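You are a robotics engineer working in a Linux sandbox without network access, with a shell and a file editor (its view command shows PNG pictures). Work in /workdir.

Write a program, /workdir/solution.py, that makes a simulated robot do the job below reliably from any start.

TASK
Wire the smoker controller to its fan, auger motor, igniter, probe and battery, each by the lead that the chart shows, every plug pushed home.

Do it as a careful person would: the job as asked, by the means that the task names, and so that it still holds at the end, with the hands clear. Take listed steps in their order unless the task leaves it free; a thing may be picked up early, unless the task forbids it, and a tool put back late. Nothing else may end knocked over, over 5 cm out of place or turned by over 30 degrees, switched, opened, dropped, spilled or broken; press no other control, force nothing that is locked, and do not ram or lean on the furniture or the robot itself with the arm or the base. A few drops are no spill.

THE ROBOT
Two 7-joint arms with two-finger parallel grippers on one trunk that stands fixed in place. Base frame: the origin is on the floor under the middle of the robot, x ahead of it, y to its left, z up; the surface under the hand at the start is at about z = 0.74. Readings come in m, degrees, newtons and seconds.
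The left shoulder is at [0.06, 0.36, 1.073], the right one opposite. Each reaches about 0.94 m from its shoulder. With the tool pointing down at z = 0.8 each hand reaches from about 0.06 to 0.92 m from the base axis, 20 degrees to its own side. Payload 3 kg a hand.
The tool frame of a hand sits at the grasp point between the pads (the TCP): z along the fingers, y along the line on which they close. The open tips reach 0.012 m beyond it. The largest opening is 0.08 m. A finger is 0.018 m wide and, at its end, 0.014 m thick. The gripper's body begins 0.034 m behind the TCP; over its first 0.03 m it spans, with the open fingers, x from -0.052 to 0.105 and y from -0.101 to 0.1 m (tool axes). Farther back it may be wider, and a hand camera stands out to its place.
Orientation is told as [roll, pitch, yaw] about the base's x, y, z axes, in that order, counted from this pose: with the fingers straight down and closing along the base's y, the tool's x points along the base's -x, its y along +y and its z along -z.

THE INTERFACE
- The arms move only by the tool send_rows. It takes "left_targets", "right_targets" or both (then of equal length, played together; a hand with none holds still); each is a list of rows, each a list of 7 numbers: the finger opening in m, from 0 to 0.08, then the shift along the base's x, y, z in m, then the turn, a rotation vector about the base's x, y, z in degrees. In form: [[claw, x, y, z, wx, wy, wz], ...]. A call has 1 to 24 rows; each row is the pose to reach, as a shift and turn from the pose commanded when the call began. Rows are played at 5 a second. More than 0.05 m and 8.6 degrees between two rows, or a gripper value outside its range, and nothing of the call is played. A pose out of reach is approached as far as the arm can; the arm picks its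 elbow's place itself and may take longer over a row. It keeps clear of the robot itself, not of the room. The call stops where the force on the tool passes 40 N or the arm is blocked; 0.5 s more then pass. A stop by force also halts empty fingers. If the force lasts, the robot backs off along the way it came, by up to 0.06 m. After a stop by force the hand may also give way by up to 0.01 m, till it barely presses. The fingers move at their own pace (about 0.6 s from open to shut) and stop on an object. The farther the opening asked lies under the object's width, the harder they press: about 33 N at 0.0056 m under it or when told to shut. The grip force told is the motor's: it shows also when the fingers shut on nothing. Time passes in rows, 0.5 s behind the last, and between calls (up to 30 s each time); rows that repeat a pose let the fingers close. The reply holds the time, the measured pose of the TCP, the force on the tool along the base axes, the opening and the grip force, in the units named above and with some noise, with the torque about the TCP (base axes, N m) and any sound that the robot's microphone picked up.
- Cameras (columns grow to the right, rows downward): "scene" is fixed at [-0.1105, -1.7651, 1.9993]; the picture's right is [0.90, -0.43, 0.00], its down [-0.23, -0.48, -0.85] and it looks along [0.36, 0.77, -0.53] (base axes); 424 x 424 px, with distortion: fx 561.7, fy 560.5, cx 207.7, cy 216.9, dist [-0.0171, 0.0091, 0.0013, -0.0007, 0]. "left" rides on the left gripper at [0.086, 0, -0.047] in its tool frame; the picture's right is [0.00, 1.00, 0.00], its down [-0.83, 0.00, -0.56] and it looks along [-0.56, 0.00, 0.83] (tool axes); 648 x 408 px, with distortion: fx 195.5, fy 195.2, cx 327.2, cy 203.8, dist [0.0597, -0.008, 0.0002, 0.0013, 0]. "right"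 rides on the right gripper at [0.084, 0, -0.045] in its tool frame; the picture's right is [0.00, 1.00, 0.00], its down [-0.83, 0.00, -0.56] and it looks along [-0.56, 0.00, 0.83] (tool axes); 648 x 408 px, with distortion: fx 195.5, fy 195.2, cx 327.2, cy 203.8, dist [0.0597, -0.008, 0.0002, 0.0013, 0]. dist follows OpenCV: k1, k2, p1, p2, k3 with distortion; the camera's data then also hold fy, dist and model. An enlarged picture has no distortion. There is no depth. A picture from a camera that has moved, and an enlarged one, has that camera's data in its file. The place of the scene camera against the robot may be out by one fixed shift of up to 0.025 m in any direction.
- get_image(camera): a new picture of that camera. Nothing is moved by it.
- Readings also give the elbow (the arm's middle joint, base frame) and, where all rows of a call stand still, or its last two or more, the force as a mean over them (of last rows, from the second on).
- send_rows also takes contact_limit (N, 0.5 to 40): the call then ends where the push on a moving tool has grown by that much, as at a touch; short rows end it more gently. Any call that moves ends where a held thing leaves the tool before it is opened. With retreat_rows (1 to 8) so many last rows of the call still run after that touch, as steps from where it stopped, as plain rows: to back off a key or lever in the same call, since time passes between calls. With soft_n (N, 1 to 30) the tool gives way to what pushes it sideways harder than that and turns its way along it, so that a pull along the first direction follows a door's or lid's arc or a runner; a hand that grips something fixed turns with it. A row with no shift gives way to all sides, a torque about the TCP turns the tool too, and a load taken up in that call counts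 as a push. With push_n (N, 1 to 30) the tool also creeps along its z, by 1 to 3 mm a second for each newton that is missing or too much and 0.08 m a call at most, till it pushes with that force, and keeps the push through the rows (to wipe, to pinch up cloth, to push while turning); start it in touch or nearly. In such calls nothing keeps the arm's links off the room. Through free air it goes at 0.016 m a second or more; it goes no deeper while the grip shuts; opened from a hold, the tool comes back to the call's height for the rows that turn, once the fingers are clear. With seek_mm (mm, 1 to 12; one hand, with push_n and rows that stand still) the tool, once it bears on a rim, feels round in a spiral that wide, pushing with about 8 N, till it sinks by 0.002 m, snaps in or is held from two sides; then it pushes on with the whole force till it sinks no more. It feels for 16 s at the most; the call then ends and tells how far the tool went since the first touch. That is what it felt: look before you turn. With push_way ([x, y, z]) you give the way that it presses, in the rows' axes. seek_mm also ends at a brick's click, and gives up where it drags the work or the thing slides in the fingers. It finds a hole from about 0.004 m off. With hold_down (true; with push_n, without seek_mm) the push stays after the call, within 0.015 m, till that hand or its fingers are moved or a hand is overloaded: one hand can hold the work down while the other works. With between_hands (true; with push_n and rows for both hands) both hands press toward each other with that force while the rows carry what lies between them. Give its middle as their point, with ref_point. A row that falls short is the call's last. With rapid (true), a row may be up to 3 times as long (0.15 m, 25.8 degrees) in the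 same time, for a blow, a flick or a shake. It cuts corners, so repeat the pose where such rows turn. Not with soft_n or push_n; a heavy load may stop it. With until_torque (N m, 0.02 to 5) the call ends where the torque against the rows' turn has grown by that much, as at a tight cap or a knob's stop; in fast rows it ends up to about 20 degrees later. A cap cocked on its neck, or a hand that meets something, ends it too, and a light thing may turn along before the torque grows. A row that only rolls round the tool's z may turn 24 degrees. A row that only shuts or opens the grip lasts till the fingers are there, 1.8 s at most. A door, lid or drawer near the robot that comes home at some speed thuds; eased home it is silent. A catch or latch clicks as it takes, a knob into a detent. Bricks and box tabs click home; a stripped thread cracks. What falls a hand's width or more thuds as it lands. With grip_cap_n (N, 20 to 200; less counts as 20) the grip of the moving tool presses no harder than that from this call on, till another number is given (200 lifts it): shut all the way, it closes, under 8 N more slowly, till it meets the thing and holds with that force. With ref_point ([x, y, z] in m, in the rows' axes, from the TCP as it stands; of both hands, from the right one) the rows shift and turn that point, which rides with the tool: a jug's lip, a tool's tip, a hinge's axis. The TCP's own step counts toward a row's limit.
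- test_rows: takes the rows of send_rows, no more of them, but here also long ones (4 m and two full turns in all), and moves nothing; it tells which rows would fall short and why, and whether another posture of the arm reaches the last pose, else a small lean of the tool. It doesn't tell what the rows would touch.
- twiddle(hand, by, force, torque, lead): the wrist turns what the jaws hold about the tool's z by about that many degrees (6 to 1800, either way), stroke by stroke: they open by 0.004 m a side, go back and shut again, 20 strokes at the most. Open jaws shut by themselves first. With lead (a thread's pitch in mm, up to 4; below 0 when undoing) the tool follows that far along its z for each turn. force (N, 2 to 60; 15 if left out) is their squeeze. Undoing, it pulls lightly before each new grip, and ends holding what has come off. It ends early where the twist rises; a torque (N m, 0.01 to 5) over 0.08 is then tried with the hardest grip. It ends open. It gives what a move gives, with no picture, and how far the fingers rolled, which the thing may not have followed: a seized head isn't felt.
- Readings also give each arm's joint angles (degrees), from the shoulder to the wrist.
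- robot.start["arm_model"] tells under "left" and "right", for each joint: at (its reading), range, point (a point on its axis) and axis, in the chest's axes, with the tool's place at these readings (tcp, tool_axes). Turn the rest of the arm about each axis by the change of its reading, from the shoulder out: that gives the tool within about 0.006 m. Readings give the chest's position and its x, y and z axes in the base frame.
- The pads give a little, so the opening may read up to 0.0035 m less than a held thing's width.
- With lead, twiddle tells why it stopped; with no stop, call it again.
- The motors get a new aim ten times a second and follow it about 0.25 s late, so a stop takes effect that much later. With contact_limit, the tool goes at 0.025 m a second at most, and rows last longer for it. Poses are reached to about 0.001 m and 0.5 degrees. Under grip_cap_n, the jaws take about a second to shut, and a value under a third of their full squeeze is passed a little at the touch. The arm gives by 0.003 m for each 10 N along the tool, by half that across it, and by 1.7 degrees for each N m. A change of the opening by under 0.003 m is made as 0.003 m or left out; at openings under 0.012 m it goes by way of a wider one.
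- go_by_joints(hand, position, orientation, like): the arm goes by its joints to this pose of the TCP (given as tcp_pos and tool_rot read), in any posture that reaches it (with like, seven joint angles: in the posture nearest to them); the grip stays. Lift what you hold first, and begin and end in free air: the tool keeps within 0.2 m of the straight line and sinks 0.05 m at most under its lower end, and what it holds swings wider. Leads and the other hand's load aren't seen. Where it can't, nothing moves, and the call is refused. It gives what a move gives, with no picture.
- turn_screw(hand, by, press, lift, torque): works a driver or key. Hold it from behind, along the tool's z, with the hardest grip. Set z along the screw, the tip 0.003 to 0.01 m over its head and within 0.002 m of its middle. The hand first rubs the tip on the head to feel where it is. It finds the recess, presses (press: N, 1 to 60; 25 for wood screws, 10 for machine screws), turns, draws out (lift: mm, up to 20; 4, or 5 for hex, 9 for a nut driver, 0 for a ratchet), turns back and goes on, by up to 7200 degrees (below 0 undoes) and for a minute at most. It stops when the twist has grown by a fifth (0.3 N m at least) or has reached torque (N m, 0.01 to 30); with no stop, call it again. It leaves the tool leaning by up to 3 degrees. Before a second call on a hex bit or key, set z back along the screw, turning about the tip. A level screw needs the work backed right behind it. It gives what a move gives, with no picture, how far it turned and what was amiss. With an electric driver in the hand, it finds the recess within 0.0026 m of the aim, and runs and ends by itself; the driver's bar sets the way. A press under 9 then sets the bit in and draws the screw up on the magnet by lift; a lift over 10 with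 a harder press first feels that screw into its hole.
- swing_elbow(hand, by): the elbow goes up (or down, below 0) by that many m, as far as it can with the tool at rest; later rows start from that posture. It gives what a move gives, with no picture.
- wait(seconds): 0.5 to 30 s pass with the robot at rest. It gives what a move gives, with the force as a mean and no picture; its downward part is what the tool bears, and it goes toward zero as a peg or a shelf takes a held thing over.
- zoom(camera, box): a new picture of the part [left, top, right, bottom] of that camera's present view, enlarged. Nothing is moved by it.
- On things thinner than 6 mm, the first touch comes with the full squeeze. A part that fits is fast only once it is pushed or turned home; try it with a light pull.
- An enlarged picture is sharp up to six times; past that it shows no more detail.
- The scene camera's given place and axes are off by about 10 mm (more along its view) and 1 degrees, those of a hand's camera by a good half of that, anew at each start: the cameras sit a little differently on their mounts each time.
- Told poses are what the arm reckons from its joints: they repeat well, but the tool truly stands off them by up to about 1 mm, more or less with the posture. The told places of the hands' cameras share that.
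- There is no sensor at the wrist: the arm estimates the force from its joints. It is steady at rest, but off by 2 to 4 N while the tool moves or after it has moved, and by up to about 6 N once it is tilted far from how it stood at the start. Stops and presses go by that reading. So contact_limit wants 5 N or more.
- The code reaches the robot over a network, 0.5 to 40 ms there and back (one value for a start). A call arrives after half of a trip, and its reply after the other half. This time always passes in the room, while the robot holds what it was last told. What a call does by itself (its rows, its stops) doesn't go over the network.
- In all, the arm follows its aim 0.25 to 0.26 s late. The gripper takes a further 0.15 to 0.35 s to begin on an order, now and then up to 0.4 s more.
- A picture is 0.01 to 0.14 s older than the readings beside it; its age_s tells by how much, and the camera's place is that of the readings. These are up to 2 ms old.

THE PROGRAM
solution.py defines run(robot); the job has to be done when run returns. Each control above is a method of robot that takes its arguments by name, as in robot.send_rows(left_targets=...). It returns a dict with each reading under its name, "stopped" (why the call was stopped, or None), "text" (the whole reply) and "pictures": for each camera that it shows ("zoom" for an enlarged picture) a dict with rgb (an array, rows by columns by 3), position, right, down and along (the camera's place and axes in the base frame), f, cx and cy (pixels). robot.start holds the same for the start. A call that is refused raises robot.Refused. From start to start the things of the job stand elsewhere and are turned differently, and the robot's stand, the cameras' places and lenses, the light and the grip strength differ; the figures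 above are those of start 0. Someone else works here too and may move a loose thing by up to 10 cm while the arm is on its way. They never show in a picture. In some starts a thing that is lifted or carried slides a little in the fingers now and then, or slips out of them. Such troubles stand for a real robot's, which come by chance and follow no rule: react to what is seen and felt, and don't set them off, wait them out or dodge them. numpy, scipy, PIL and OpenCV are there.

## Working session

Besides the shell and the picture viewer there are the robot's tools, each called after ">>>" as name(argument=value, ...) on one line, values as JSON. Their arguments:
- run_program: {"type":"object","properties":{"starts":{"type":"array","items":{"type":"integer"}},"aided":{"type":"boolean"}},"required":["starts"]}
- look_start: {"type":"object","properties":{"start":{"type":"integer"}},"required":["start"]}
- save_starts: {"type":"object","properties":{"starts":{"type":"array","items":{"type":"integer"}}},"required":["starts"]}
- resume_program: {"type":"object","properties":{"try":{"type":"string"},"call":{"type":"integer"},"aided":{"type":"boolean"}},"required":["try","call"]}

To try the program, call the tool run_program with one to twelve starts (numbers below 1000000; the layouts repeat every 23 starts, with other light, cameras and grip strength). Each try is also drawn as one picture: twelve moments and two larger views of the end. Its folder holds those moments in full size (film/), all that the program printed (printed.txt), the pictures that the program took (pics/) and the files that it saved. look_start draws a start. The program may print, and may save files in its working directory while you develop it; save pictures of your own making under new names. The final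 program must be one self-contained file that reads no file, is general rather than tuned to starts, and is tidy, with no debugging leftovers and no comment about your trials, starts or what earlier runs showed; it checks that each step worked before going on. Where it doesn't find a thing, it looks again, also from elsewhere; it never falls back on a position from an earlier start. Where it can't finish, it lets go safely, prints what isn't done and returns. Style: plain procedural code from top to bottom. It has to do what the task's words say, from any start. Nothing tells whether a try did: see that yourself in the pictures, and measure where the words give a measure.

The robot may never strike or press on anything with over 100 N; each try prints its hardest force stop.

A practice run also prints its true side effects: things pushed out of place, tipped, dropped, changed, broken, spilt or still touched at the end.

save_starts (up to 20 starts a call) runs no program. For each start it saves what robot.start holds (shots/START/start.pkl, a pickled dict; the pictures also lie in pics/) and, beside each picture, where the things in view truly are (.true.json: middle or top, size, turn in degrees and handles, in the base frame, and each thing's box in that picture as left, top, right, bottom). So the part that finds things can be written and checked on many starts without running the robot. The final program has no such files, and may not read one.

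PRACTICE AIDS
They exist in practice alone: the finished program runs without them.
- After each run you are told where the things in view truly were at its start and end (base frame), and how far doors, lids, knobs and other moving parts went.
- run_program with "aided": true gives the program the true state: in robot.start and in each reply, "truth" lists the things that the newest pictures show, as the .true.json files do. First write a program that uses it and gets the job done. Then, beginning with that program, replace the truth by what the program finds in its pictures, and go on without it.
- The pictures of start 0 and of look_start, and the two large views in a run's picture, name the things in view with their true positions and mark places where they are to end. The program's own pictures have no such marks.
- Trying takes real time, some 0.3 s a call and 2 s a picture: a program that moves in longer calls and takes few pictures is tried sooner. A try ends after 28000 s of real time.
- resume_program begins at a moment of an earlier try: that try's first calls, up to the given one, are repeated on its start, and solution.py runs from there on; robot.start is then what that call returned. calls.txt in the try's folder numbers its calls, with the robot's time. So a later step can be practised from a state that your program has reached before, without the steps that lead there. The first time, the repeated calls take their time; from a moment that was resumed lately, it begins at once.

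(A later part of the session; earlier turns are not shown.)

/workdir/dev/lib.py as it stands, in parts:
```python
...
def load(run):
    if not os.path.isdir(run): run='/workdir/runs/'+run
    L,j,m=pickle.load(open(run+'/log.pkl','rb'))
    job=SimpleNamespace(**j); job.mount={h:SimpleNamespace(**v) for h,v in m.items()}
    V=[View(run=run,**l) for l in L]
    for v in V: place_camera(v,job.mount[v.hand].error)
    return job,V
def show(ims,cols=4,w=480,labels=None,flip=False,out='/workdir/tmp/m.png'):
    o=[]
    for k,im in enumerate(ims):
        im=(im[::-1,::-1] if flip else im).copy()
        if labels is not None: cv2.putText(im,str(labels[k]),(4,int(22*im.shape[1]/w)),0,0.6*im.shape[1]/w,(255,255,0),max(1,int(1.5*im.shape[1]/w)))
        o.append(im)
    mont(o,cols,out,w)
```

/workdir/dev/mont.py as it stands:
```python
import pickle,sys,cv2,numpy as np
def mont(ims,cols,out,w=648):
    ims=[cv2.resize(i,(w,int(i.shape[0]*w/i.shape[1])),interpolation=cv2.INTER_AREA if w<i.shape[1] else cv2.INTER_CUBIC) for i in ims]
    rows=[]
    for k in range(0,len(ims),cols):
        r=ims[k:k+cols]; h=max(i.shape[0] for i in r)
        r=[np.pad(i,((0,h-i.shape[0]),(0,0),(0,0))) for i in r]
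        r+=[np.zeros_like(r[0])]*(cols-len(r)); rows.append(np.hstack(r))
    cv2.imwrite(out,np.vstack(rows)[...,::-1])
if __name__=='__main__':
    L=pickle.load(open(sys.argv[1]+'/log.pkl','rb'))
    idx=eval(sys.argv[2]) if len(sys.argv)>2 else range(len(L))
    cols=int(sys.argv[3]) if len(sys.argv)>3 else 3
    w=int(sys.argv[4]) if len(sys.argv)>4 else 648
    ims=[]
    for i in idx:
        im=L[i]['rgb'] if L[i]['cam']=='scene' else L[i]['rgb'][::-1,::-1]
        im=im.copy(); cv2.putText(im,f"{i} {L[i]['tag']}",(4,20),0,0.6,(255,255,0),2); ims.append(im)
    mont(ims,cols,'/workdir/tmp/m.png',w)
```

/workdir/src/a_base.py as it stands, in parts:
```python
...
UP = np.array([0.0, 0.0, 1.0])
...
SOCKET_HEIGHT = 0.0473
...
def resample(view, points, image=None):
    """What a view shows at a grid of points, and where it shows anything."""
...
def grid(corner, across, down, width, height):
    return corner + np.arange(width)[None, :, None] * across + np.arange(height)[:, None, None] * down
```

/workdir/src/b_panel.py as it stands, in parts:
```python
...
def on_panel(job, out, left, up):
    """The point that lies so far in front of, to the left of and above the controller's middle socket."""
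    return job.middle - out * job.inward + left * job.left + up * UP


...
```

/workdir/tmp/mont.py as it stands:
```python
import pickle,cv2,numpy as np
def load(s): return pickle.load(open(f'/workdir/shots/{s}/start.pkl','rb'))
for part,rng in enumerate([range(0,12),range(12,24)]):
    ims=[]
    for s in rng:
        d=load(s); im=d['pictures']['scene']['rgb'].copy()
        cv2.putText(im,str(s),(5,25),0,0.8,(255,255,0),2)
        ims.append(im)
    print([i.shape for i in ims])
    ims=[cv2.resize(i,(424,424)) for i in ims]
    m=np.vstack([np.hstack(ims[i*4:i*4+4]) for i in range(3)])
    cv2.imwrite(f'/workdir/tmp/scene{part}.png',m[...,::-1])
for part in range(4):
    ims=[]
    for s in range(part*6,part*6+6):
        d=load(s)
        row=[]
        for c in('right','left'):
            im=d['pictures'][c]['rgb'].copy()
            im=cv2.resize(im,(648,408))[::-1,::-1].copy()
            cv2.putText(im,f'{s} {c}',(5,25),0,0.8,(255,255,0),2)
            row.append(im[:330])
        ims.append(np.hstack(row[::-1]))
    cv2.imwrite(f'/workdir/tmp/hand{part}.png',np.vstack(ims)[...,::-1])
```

```bash
cd /workdir; ls; cat src/a_base.py
```

```text
dev
pics
runs
shots
solution.py
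src
start0
tmp
"""Wire the smoker controller to its five devices with the leads that the chart names."""

from itertools import combinations
from types import SimpleNamespace

import cv2
import numpy as np
from scipy import ndimage
from scipy.optimize import least_squares, linear_sum_assignment
from scipy.spatial.transform import Rotation

HANDS = ("left", "right")
SIDE = {"left": 1.0, "right": -1.0}
UP = np.array([0.0, 0.0, 1.0])
TOOL_DOWN = np.diag([-1.0, 1.0, -1.0])
ROW_SHIFT, ROW_TURN = 0.048, 8.3

# Sizes of the things, in m.
TABLE_GUESS = 0.74
SOCKET_HEIGHT = 0.0473
SOCKET_PITCH = 0.042
HOLE_RADIUS, RING_RADIUS = 0.0033, 0.0083


class CannotFinish(Exception):
    """The job cannot be taken any further."""


# ---------------------------------------------------------------- geometry

def unit(v):
    return v / np.linalg.norm(v, axis=-1, keepdims=True)


def wrap(degrees):
    return (degrees + 180.0) % 360.0 - 180.0


def direction(heading, tilt=0.0):
    h, t = np.radians(heading), np.radians(tilt)
    return np.array([np.cos(h) * np.cos(t), np.sin(h) * np.cos(t), np.sin(t)])


def heading_of(v):
    return np.degrees(np.arctan2(v[1], v[0]))


def tool_axes(heading, lean, roll=0.0):
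    """Fingers down, leaning towards the heading, the camera on the side facing away from it."""
    return Rotation.from_euler("ZXY", [heading, roll, -lean], degrees=True).as_matrix() @ TOOL_DOWN


def pose(position, heading, lean, roll=0.0):
    return np.r_[position, heading, lean, roll].astype(float)


def turn_between(start, end):
    return Rotation.from_matrix(end @ start.T).as_rotvec(degrees=True)


# ---------------------------------------------------------------- moving

def call(job, control, **arguments):
    """Run one control of the robot and keep its readings and the sounds it heard."""
    reply = getattr(job.robot, control)(**arguments)
    job.reading = reply
    job.heard += [line for line in reply["text"].splitlines() if line.startswith("heard")]
    return reply


def measured_pose(job, hand):
    """Position, heading, lean and roll of a tool; the heading is counted on past half a turn."""
    turn = Rotation.from_euler("xyz", job.reading[hand + "_tool_rot"], degrees=True)
    heading, roll, pitch = turn.as_euler("ZXY", degrees=True)
    known = job.aim[hand][3] if hand in job.aim else 0.0
    return pose(job.reading[hand + "_tcp_pos"], known + wrap(heading - known), -pitch, roll)


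def steps_through(start, waypoints, speed):
    """Poses through the waypoints, no farther apart than a row may be."""
    steps = []
    for end in waypoints:
        turn = np.linalg.norm(end[3:] - start[3:]) * 1.03
        count = max(np.linalg.norm(end[:3] - start[:3]) / speed, turn / ROW_TURN, 1.0)
        count = int(np.ceil(count - 1e-6))
        steps += [start + (end - start) * (k + 1) / count for k in range(count)]
        start = end
    return steps


def rows_for(start, steps, opening):
    axes = tool_axes(*start[3:])
    return [[float(opening), *(step[:3] - start[:3]).tolist(),
             *turn_between(axes, tool_axes(*step[3:])).tolist()] for step in steps]


def move(job, paths, speed=ROW_SHIFT, settle=0, **options):
    """Take each named hand through its waypoints, all at once. Tells whether nothing stopped them."""
    steps = {hand: steps_through(job.aim[hand], path, speed) for hand, path in paths.items()}
    count = max(len(s) for s in steps.values()) + settle
    steps = {hand: s + [s[-1]] * (count - len(s)) for hand, s in steps.items()}
    for first in range(0, count, 20):
        part = {hand: s[first:first + 20] for hand, s in steps.items()}
        rows = {hand + "_targets": rows_for(job.aim[hand], s, job.opening[hand]) for hand, s in part.items()}
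        if call(job, "send_rows", **rows, **options)["stopped"]:
            job.aim.update({hand: measured_pose(job, hand) for hand in part})
            return False
        job.aim.update({hand: s[-1] for hand, s in part.items()})
    return True


# ---------------------------------------------------------------- cameras

def camera_axes(picture):
    return Rotation.from_matrix(np.column_stack([picture[k] for k in ("right", "down", "along")])).as_matrix()


def read_mount(start, hand):
    """The told place of a hand's camera in its tool frame, and its lens."""
    picture = start["pictures"][hand]
    tool = Rotation.from_euler("xyz", start[hand + "_tool_rot"], degrees=True).as_matrix() @ TOOL_DOWN
    return SimpleNamespace(origin=tool.T @ (np.array(picture["position"]) - start[hand + "_tcp_pos"]),
                           axes=tool.T @ camera_axes(picture), lens=picture, error=np.zeros(6))


def place_camera(view, error):
    """Set a view's camera to its told place, corrected by the error of the mount."""
    view.origin = view.told_origin + view.told_axes @ error[:3]
    view.axes = view.told_axes @ Rotation.from_rotvec(error[3:]).as_matrix()


def zoom_box(job, hand, points):
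    """The part of a hand camera's present picture that holds the points."""
    mount, now = job.mount[hand], measured_pose(job, hand)
    lens, tool = mount.lens, tool_axes(*now[3:])
    camera = SimpleNamespace(told_origin=now[:3] + tool @ mount.origin, told_axes=tool @ mount.axes)
    place_camera(camera, mount.error)
    seen = (points - camera.origin) @ camera.axes
    flat = seen[:, :2] / np.maximum(seen[:, 2:], 0.01)
    square = np.minimum((flat ** 2).sum(axis=1, keepdims=True), 4.0)
    k1, k2 = lens.get("dist", (0.0, 0.0))[:2]
    pixels = flat * (1 + k1 * square + k2 * square ** 2) * lens["f"] + [lens["cx"], lens["cy"]]
    size = np.array(lens["rgb"].shape[1::-1])
    low = np.clip(np.floor(pixels.min(axis=0)), 0, size - 40)
    high = np.clip(np.ceil(pixels.max(axis=0)), low + 40, size)
    return [int(v) for v in (*low, *high)]


def look(job, hand, points):
    """An enlarged picture of the points from a hand's camera."""
    picture = job.robot.zoom(camera=hand, box=zoom_box(job, hand, np.asarray(points)))["pictures"]["zoom"]
    view = SimpleNamespace(hand=hand, rgb=np.asarray(picture["rgb"]), focal=picture["f"],
                           centre=np.array([picture["cx"], picture["cy"]]) - 0.5,
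                           told_origin=np.array(picture["position"]), told_axes=camera_axes(picture))
    place_camera(view, job.mount[hand].error)
    return view


def corners(middle, *halves):
    """The corners of the box that reaches from the middle by each half edge, both ways."""
    points = np.array([middle], float)
    for half in halves:
        points = np.vstack([points - half, points + half])
    return points


def project(view, points):
    seen = (points - view.origin) @ view.axes
    return seen[..., :2] / np.maximum(seen[..., 2:], 1e-3) * view.focal + view.centre


def rays(view, pixels):
    flat = (np.asarray(pixels, float) - view.centre) / view.focal
    return unit(np.concatenate([flat, np.ones_like(flat[..., :1])], axis=-1) @ view.axes.T)


def on_plane(view, pixels, point, normal):
    way = rays(view, pixels)
    return view.origin + way * ((point - view.origin) @ normal / (way @ normal))[..., None]


def resample(view, points, image=None):
    """What a view shows at a grid of points, and where it shows anything."""
    image = view.rgb if image is None else image
    pixels = project(view, points).astype(np.float32)
    inside = ((pixels >= 0) & (pixels <= np.array(image.shape[1::-1]) - 1)).all(axis=-1)
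    return cv2.remap(image, pixels[..., 0], pixels[..., 1], cv2.INTER_LINEAR,
                     borderMode=cv2.BORDER_REPLICATE), inside


def grid(corner, across, down, width, height):
    return corner + np.arange(width)[None, :, None] * across + np.arange(height)[:, None, None] * down
```

```bash
cd /workdir; cat src/b_panel.py; cat dev/log.py; cat dev/x5.py; cat dev/lib.py
```

```text
# ---------------------------------------------------------------- the sockets

def find_rings(view, middle, left, reach, height, step=0.0005, least=0.8):
    """Pixels of the socket rings on the upright plane through middle that runs along left."""
    corner = middle + left * reach + UP * height
    plane = grid(corner, -left * step, -UP * step, int(2 * reach / step), int(2 * height / step))
    image, inside = resample(view, plane)
    grey = image.astype(np.float32).mean(axis=2)
    half = int(np.ceil(RING_RADIUS / step))
    radius = np.hypot(*np.mgrid[-half:half + 1, -half:half + 1]) * step
    window = (radius < RING_RADIUS - 0.0015).astype(np.float32)
    window /= window.sum()
    pattern = np.clip((radius - HOLE_RADIUS) / 0.0016 + 0.5, 0, 1)
    pattern -= (pattern * window).sum()
    pattern = (pattern * window / np.sqrt((pattern ** 2 * window).sum())).astype(np.float32)
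    mean = cv2.filter2D(grey, -1, window)
    spread = np.sqrt(np.maximum(cv2.filter2D(grey * grey, -1, window) - mean * mean, 0) + (0.04 * mean + 1) ** 2)
    score = cv2.filter2D(grey, -1, pattern) / spread
    score[~ndimage.minimum_filter(inside, 2 * half + 1, mode="constant")] = 0
    found = []
    for row, column in np.argwhere((score > least) & (score == ndimage.maximum_filter(score, 2 * half))):
        right, down = ((a - c) / (2 * (a - 2 * b + c)) for a, b, c in
                       (score[row, column - 1:column + 2], score[row - 1:row + 2, column]))
        found.append(plane[row, column] - (left * right + UP * down) * step)
    return project(view, np.array(found).reshape(-1, 3))


def row_of_five(view, pixels, height):
    """The five evenly spaced rings of the controller, from left to right, or None."""
    points = on_plane(view, pixels, UP * height, UP)
    best, best_error = None, 0.004
    for i, j in combinations(np.argsort(-points[:, 1]), 2):
        span = points[j] - points[i]
        if abs(np.linalg.norm(span) / (4 * SOCKET_PITCH) - 1) < 0.12 and abs(span[0]) < 0.5 * abs(span[1]):
            gaps = np.linalg.norm(points[i] + np.outer(np.linspace(0, 1, 5), span) - points[:, None], axis=2)
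            if gaps.min(axis=0).max() < best_error:
                best, best_error = pixels[gaps.argmin(axis=0)], gaps.min(axis=0).max()
    return best


def set_panel(job, sockets):
    """The panel's frame from its sockets, of which the controller's are the first five."""
    left = np.linalg.svd(sockets[:, :2] - sockets[:, :2].mean(axis=0))[2][0]
    job.left = np.r_[left * np.sign(left[1]), 0.0]
    job.inward = np.cross(job.left, UP)
    job.ahead = heading_of(job.inward)
    job.middle = sockets[:5].mean(axis=0)
    job.table = job.middle[2] - SOCKET_HEIGHT
    job.sockets = sockets


def on_panel(job, out, left, up):
    """The point that lies so far in front of, to the left of and above the controller's middle socket."""
    return job.middle - out * job.inward + left * job.left + up * UP


def find_controller(job):
    """Look along the table, from several places if need be, for the controller's row of sockets."""
    height = TABLE_GUESS + SOCKET_HEIGHT
    across = np.array([0.0, 1.0, 0.0])
    for x, y, z in ((0.62, 0.0, 1.02), (0.58, 0.12, 0.96), (0.58, -0.12, 0.96), (0.50, 0.0, 1.0)):
        move(job, {hand: [pose([x, y + 0.22 * SIDE[hand], z], 0, 35)] for hand in HANDS}, settle=1)
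        for offset in (0.04, 0.2, -0.12):
            for hand in HANDS:
                middle = np.array([x + 0.18, y + offset * SIDE[hand], height])
                view = look(job, hand, corners(middle, across * 0.21, UP * 0.08))
                row = row_of_five(view, find_rings(view, middle, across, 0.3, 0.1, 0.0008, 0.7), height)
                if row is not None:
                    set_panel(job, on_plane(view, row, UP * height, UP))
                    return
    raise CannotFinish("the controller was not found")


def adjust(job, sightings, sockets, caution):
    """Fit the sockets' places and both cameras' mounts to sightings (view, socket numbers, pixels)."""
    def misses(values):
        points, errors = values[12:].reshape(-1, 3), dict(zip(HANDS, values[:12].reshape(2, 6)))
        parts = [values[:12] * caution, (points - sockets).ravel() * 0.002,
                 (points[:, 2] - points[:5, 2].mean()) * 0.1]
        for view, numbers, pixels in sightings:
            place_camera(view, errors[view.hand])
            scale = np.linalg.norm(points[numbers] - view.origin, axis=1, keepdims=True) / view.focal
            parts.append(((project(view, points[numbers]) - pixels) * scale).ravel())
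        return np.concatenate(parts) * 1000

    guess = np.r_[job.mount["left"].error, job.mount["right"].error, sockets.ravel()]
    values = least_squares(misses, guess, loss="soft_l1", f_scale=0.3, x_scale=0.01).x
    for hand, error in zip(HANDS, values[:12].reshape(2, 6)):
        job.mount[hand].error = error
    set_panel(job, values[12:].reshape(-1, 3))
    return np.percentile(np.abs(misses(values)[12 + 4 * len(sockets):]), 90) / 1000


def device_sockets(job, rings, gate):
    """Places in the controller's row, besides its own sockets, where several views show a ring."""
    points = np.vstack([on_plane(view, pixels, job.middle, job.inward) for view, pixels in rings])
    points = points[(np.abs(points[:, 2] - job.middle[2]) < gate)
                    & (np.abs((points - job.middle) @ job.left) > 2.8 * SOCKET_PITCH)]
    points = points[np.argsort(-points @ job.left)]
    groups = np.split(points, np.flatnonzero(-np.diff(points @ job.left) > 0.025) + 1)
    return np.array([np.median(group, axis=0) for group in groups if len(group) >= 3]).reshape(-1, 3)


def fit_panel(job, rings):
    """Match the rings seen to sockets and fit, ever more strictly. Tells whether all ten agree well."""
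    rows = [(view, row_of_five(view, pixels, job.middle[2])) for view, pixels in rings]
    rows = [(view, np.arange(5), row) for view, row in rows if row is not None]
    if len({view.hand for view, _, _ in rows}) < 2:
        return False
    miss = adjust(job, rows, job.sockets[:5], 0.06)
    for gate in (0.014, 0.008, 0.004):
        for view, _ in rings:
            place_camera(view, job.mount[view.hand].error)
        sockets = np.vstack([job.sockets[:5], device_sockets(job, rings, gate)])
        sightings = []
        for view, pixels in rings:
            gaps = np.linalg.norm(on_plane(view, pixels, job.middle, job.inward)[:, None] - sockets, axis=2)
            near, numbers = np.nonzero(gaps < gate)
            sightings.append((view, numbers, pixels[near]))
        miss = adjust(job, sightings, sockets, 0.02)
    return len(job.sockets) == 10 and miss < 0.001


def calibrate(job):
    """See the sockets from differently turned hands; that gives their places and the cameras' mounts."""
    stations = [(0.14, 0.22, 0.13, 25, 30, 0), (0.10, 0.21, 0.16, 35, 0, 0), (0.10, 0.21, 0.13, 0, 15, 24),
                (0.09, 0.23, 0.08, -20, 30, 0), (0.13, 0.22, 0.12, 20, 28, -24)]
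    rings = []
    for extra in (0.0, 0.03, -0.02):
        for out, aside, up, turn, lean, roll in stations:
            move(job, {hand: [pose(on_panel(job, out + abs(extra), (aside + extra) * side, up),
                                   job.ahead - turn * side, lean, roll * side)]
                       for hand, side in SIDE.items()}, settle=1)
            for hand, side in SIDE.items():
                for aside, reach in ((0.0, 0.12), (0.3 * side, 0.18)):
                    middle = on_panel(job, 0, aside, 0)
                    view = look(job, hand, corners(middle, job.left * reach, UP * 0.045))
                    rings.append((view, find_rings(view, middle, job.left, reach + 0.04, 0.04)))
        if fit_panel(job, rings):
            return [view for view, _ in rings]
    raise CannotFinish("the ten sockets were not found")




# ======== dev logging
import pickle, os, time
_look = look
LOG = []
def look(job, hand, points):
    view = _look(job, hand, points)
    import inspect
    view.tag = inspect.stack()[1].function
    view.index = len(LOG)
    view.t = job.reading['t']
    os.makedirs('v', exist_ok=True)
    cv2.imwrite('v/%03d.png' % view.index, view.rgb[..., ::-1])
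    LOG.append({k: v for k, v in vars(view).items() if k != 'rgb'} | {'aim': job.aim[hand].copy(), 'width': job.reading[hand + '_width']})
    pickle.dump((LOG, {k: v for k, v in vars(job).items() if k not in ('robot', 'reading', 'mount', 'map')},
                 {h: {k: (v if k != 'lens' else {a: b for a, b in v.items() if a != 'rgb'}) for k, v in vars(m).items()} for h, m in job.mount.items()}), open('log.pkl', 'wb'))
    return view
def run(robot):
    t0=time.time()
    np.set_printoptions(precision=4,suppress=True,linewidth=200)
    job = SimpleNamespace(robot=robot, reading=robot.start, heard=[], aim={}, opening={hand: 0.08 for hand in HANDS},
                          mount={hand: read_mount(robot.start, hand) for hand in HANDS})
    job.aim = {hand: measured_pose(job, hand) for hand in HANDS}
    find_controller(job)
    print('first',job.middle,job.ahead)
    for hand in HANDS:
        look(job,hand,corners(on_panel(job,-0.27,-0.04,0.1),job.left*0.3,UP*0.17))
    calibrate(job)
    print('mid',job.middle,job.ahead,'left',(job.sockets-job.middle)@job.left,'in',(job.sockets-job.middle)@job.inward,'z',job.sockets[:,2])
    print({h:m.error for h,m in job.mount.items()})
    move(job,{h:[pose(on_panel(job,0.09,0.27*s,0.19),job.ahead,-20)] for h,s in SIDE.items()},settle=1)
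    for h,s in SIDE.items():
        for a in (0.13,0.44):
            look(job,h,corners(on_panel(job,0.15,a*s,-SOCKET_HEIGHT),job.left*0.18,job.inward*0.165))
    print(job.reading['t'],[measured_pose(job,h)-job.aim[h] for h in HANDS],'real',time.time()-t0,time.strftime('%X'))
import pickle,glob,sys,os
exec(''.join(open(f).read() for f in sorted(glob.glob('/workdir/src/[a-y]_*.py'))))
sys.path.insert(0,'/workdir/dev')
from mont import mont
np.set_printoptions(precision=4,suppress=True,linewidth=200)
class View(SimpleNamespace):
    @property
    def rgb(self):
        if '_rgb' not in self.__dict__: self._rgb=cv2.imread('%s/v/%03d.png'%(self.run,self.index))[...,::-1].copy()
        return self._rgb
def load(run):
    if not os.path.isdir(run): run='/workdir/runs/'+run
    L,j,m=pickle.load(open(run+'/log.pkl','rb'))
    job=SimpleNamespace(**j); job.mount={h:SimpleNamespace(**v) for h,v in m.items()}
    V=[View(run=run,**l) for l in L]
    for v in V: place_camera(v,job.mount[v.hand].error)
    return job,V
def show(ims,cols=4,w=480,labels=None,flip=False,out='/workdir/tmp/m.png'):
    o=[]
    for k,im in enumerate(ims):
        im=(im[::-1,::-1] if flip else im).copy()
        if labels is not None: cv2.putText(im,str(labels[k]),(4,int(22*im.shape[1]/w)),0,0.6*im.shape[1]/w,(255,255,0),max(1,int(1.5*im.shape[1]/w)))
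        o.append(im)
    mont(o,cols,out,w)
```

```bash
cd /workdir; cat dev/mont.py; cat > tmp/t1.py <<'E'
exec(open('/workdir/dev/lib.py').read())
job,V=load('009_start2')
print([(v.index,v.tag,v.hand) for v in V])
R=[v for v in V if v.tag=='run']
show([v.rgb for v in R],cols=2,w=648,flip=True)
E
python3 tmp/t1.py
```

```text
import pickle,sys,cv2,numpy as np
def mont(ims,cols,out,w=648):
    ims=[cv2.resize(i,(w,int(i.shape[0]*w/i.shape[1])),interpolation=cv2.INTER_AREA if w<i.shape[1] else cv2.INTER_CUBIC) for i in ims]
    rows=[]
    for k in range(0,len(ims),cols):
        r=ims[k:k+cols]; h=max(i.shape[0] for i in r)
        r=[np.pad(i,((0,h-i.shape[0]),(0,0),(0,0))) for i in r]
        r+=[np.zeros_like(r[0])]*(cols-len(r)); rows.append(np.hstack(r))
    cv2.imwrite(out,np.vstack(rows)[...,::-1])
if __name__=='__main__':
    L=pickle.load(open(sys.argv[1]+'/log.pkl','rb'))
    idx=eval(sys.argv[2]) if len(sys.argv)>2 else range(len(L))
    cols=int(sys.argv[3]) if len(sys.argv)>3 else 3
    w=int(sys.argv[4]) if len(sys.argv)>4 else 648
    ims=[]
    for i in idx:
        im=L[i]['rgb'] if L[i]['cam']=='scene' else L[i]['rgb'][::-1,::-1]
        im=im.copy(); cv2.putText(im,f"{i} {L[i]['tag']}",(4,20),0,0.6,(255,255,0),2); ims.append(im)
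    mont(ims,cols,'/workdir/tmp/m.png',w)
[(0, 'find_controller', 'left'), (1, 'run', 'left'), (2, 'run', 'right'), (3, 'calibrate', 'left'), (4, 'calibrate', 'left'), (5, 'calibrate', 'right'), (6, 'calibrate', 'right'), (7, 'calibrate', 'left'), (8, 'calibrate', 'left'), (9, 'calibrate', 'right'), (10, 'calibrate', 'right'), (11, 'calibrate', 'left'), (12, 'calibrate', 'left'), (13, 'calibrate', 'right'), (14, 'calibrate', 'right'), (15, 'calibrate', 'left'), (16, 'calibrate', 'left'), (17, 'calibrate', 'right'), (18, 'calibrate', 'right'), (19, 'calibrate', 'left'), (20, 'calibrate', 'left'), (21, 'calibrate', 'right'), (22, 'calibrate', 'right'), (23, 'run', 'left'), (24, 'run', 'left'), (25, 'run', 'right'), (26, 'run', 'right')]
```

View /workdir/tmp/m.png

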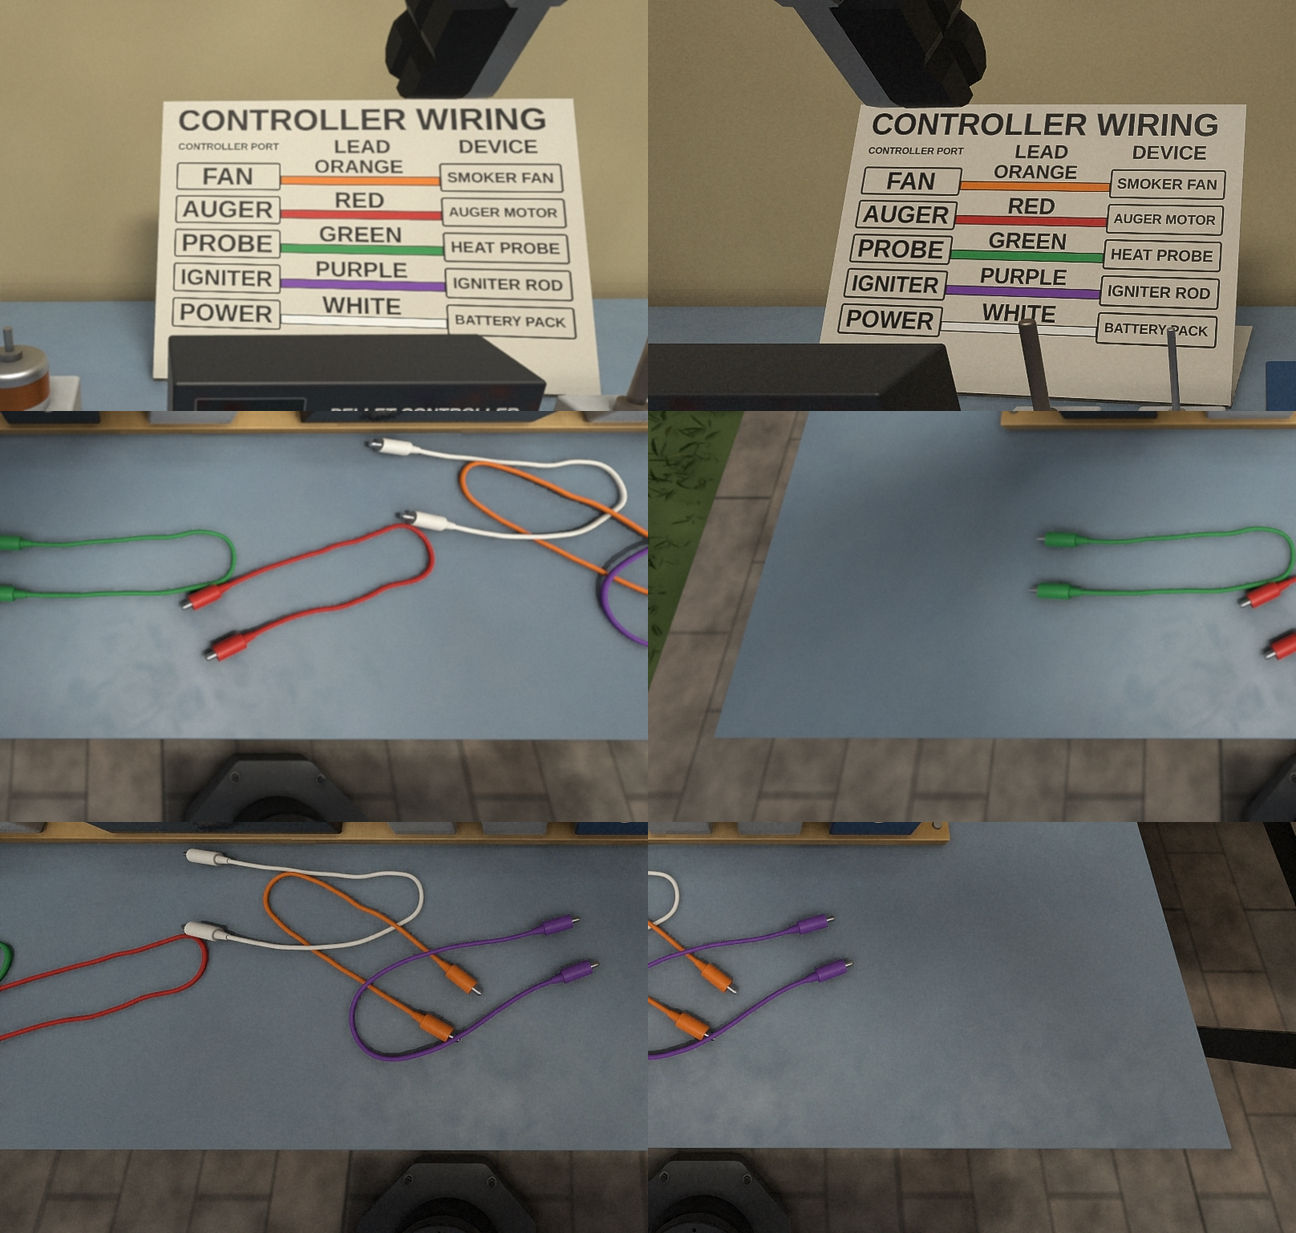

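```bash
cd /workdir; cat > tmp/t2.py <<'E'
exec(open('/workdir/dev/lib.py').read())
runs=sorted(glob.glob('/workdir/runs/00[89]_start*'))
ims=[];lab=[]
for r in runs:
    job,V=load(r)
    R=[v for v in V if v.tag=='run'][2:]
    G=grid(on_panel(job,-0.01,0.65,-SOCKET_HEIGHT+0.005),-job.left*0.001,-job.inward*0.001,1300,330)
    best=np.full(G.shape[:2],-1.);out=np.zeros(G.shape[:2]+(3,),np.uint8)
    for v in R:
        im,ins=resample(v,G)
        w=np.where(ins,1/np.linalg.norm(G-v.origin,axis=2),-1)
        out[w>best]=im[w>best];best=np.maximum(best,w)
    ims.append(out);lab.append(r[-7:])
show(ims[:8],cols=2,w=900,labels=lab[:8])
show(ims[8:],cols=2,w=900,labels=lab[8:],out='/workdir/tmp/m2.png')
E
python3 tmp/t2.py
```

```text
(no output)
```

View /workdir/tmp/m.png

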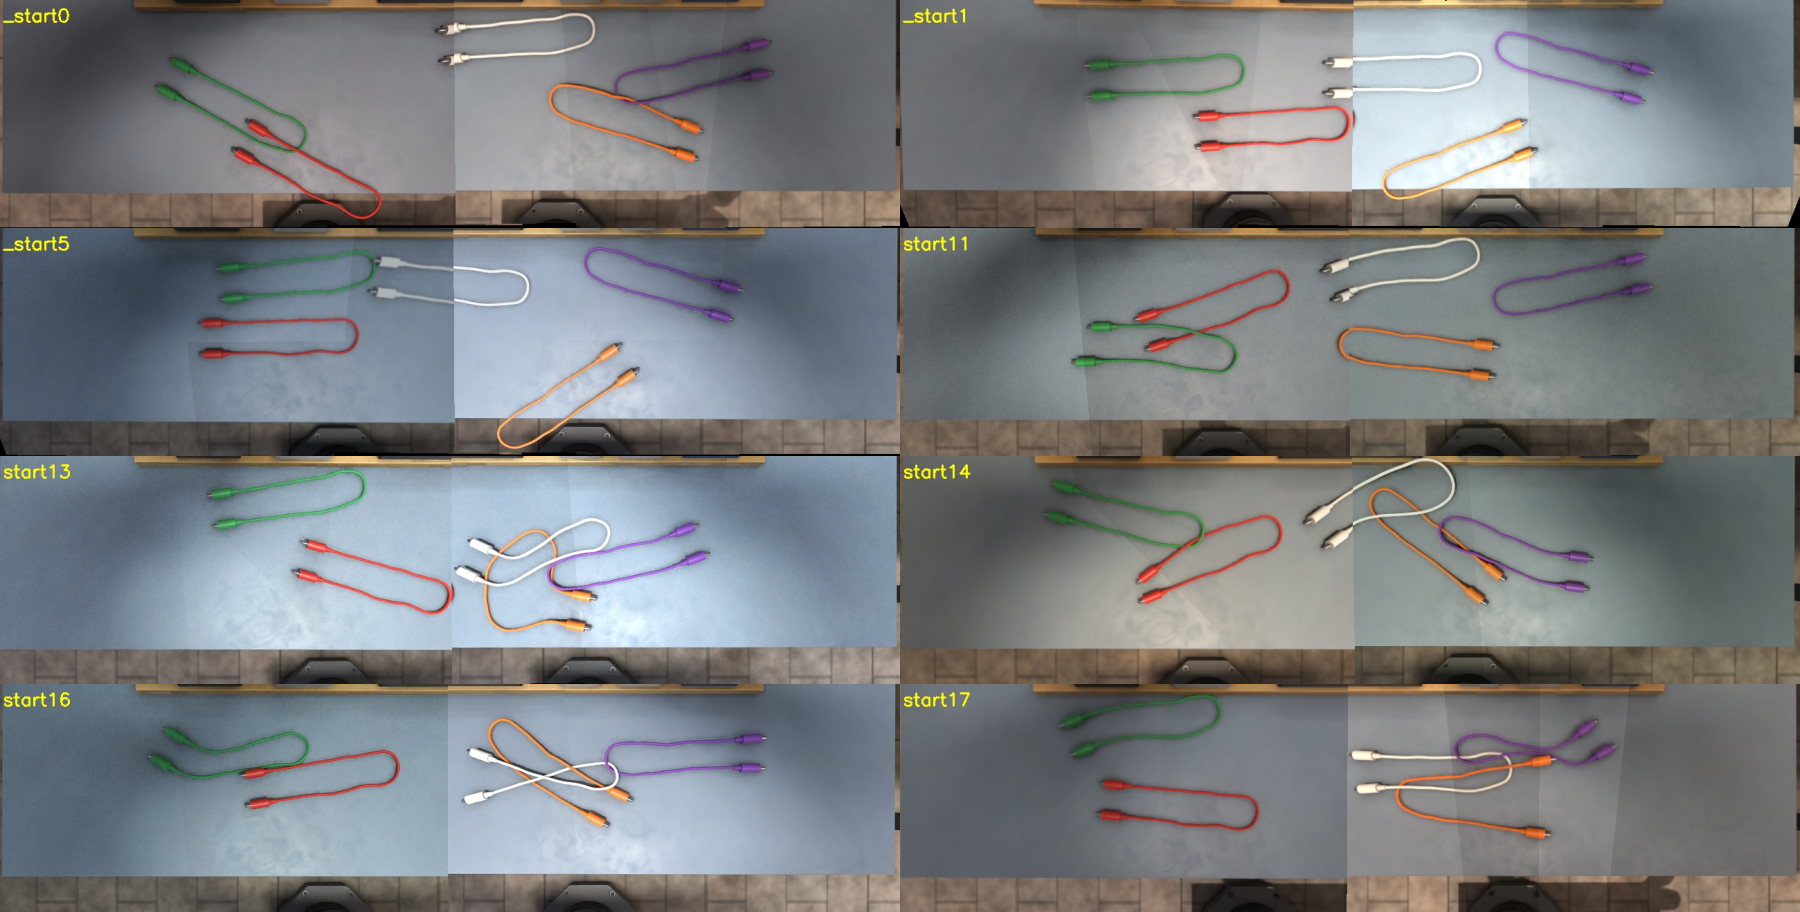

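View /workdir/tmp/m2.png

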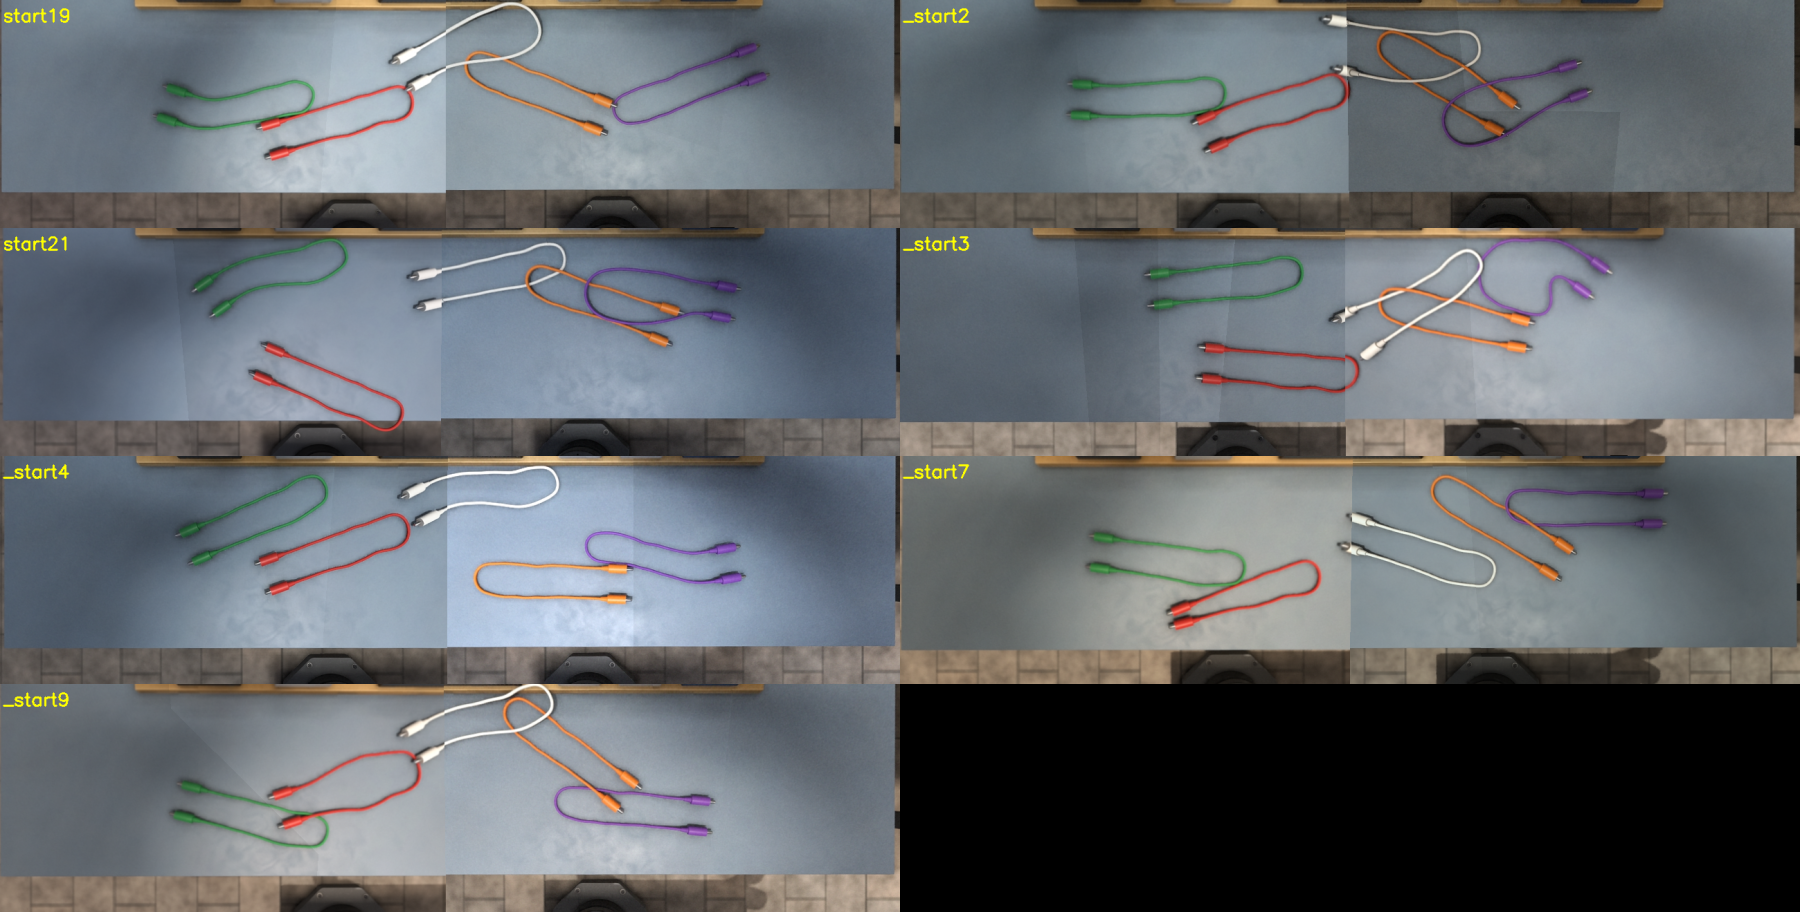

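```bash
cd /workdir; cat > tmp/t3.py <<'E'
exec(open('/workdir/dev/lib.py').read())
runs=sorted(glob.glob('/workdir/runs/00[89]_start*'))
ims=[];lab=[]
for r in runs[::2]:
    job,V=load(r)
    C=[v for v in V if v.tag=='calibrate']
    row=[]
    for s in job.sockets:
        G=grid(s+job.left*0.024+UP*0.030,-job.left*0.0003,-UP*0.0003,160,130)
        def q(v):
            im,ins=resample(v,G); d=s-v.origin; n=np.linalg.norm(d)
            return ins.all()*v.focal/n*(d@job.inward/n)**2
        v=max(C,key=q)
        row.append(resample(v,G)[0])
    ims.append(np.hstack(row))
show(ims,cols=1,w=1600)
ims=[]
for r in runs:
    job,V=load(r)
    ims+=[v.rgb for v in V if v.tag=='run'][:2]
show(ims,cols=6,w=320,flip=True,out='/workdir/tmp/m2.png')
E
python3 tmp/t3.py
```

```text
(no output)
```

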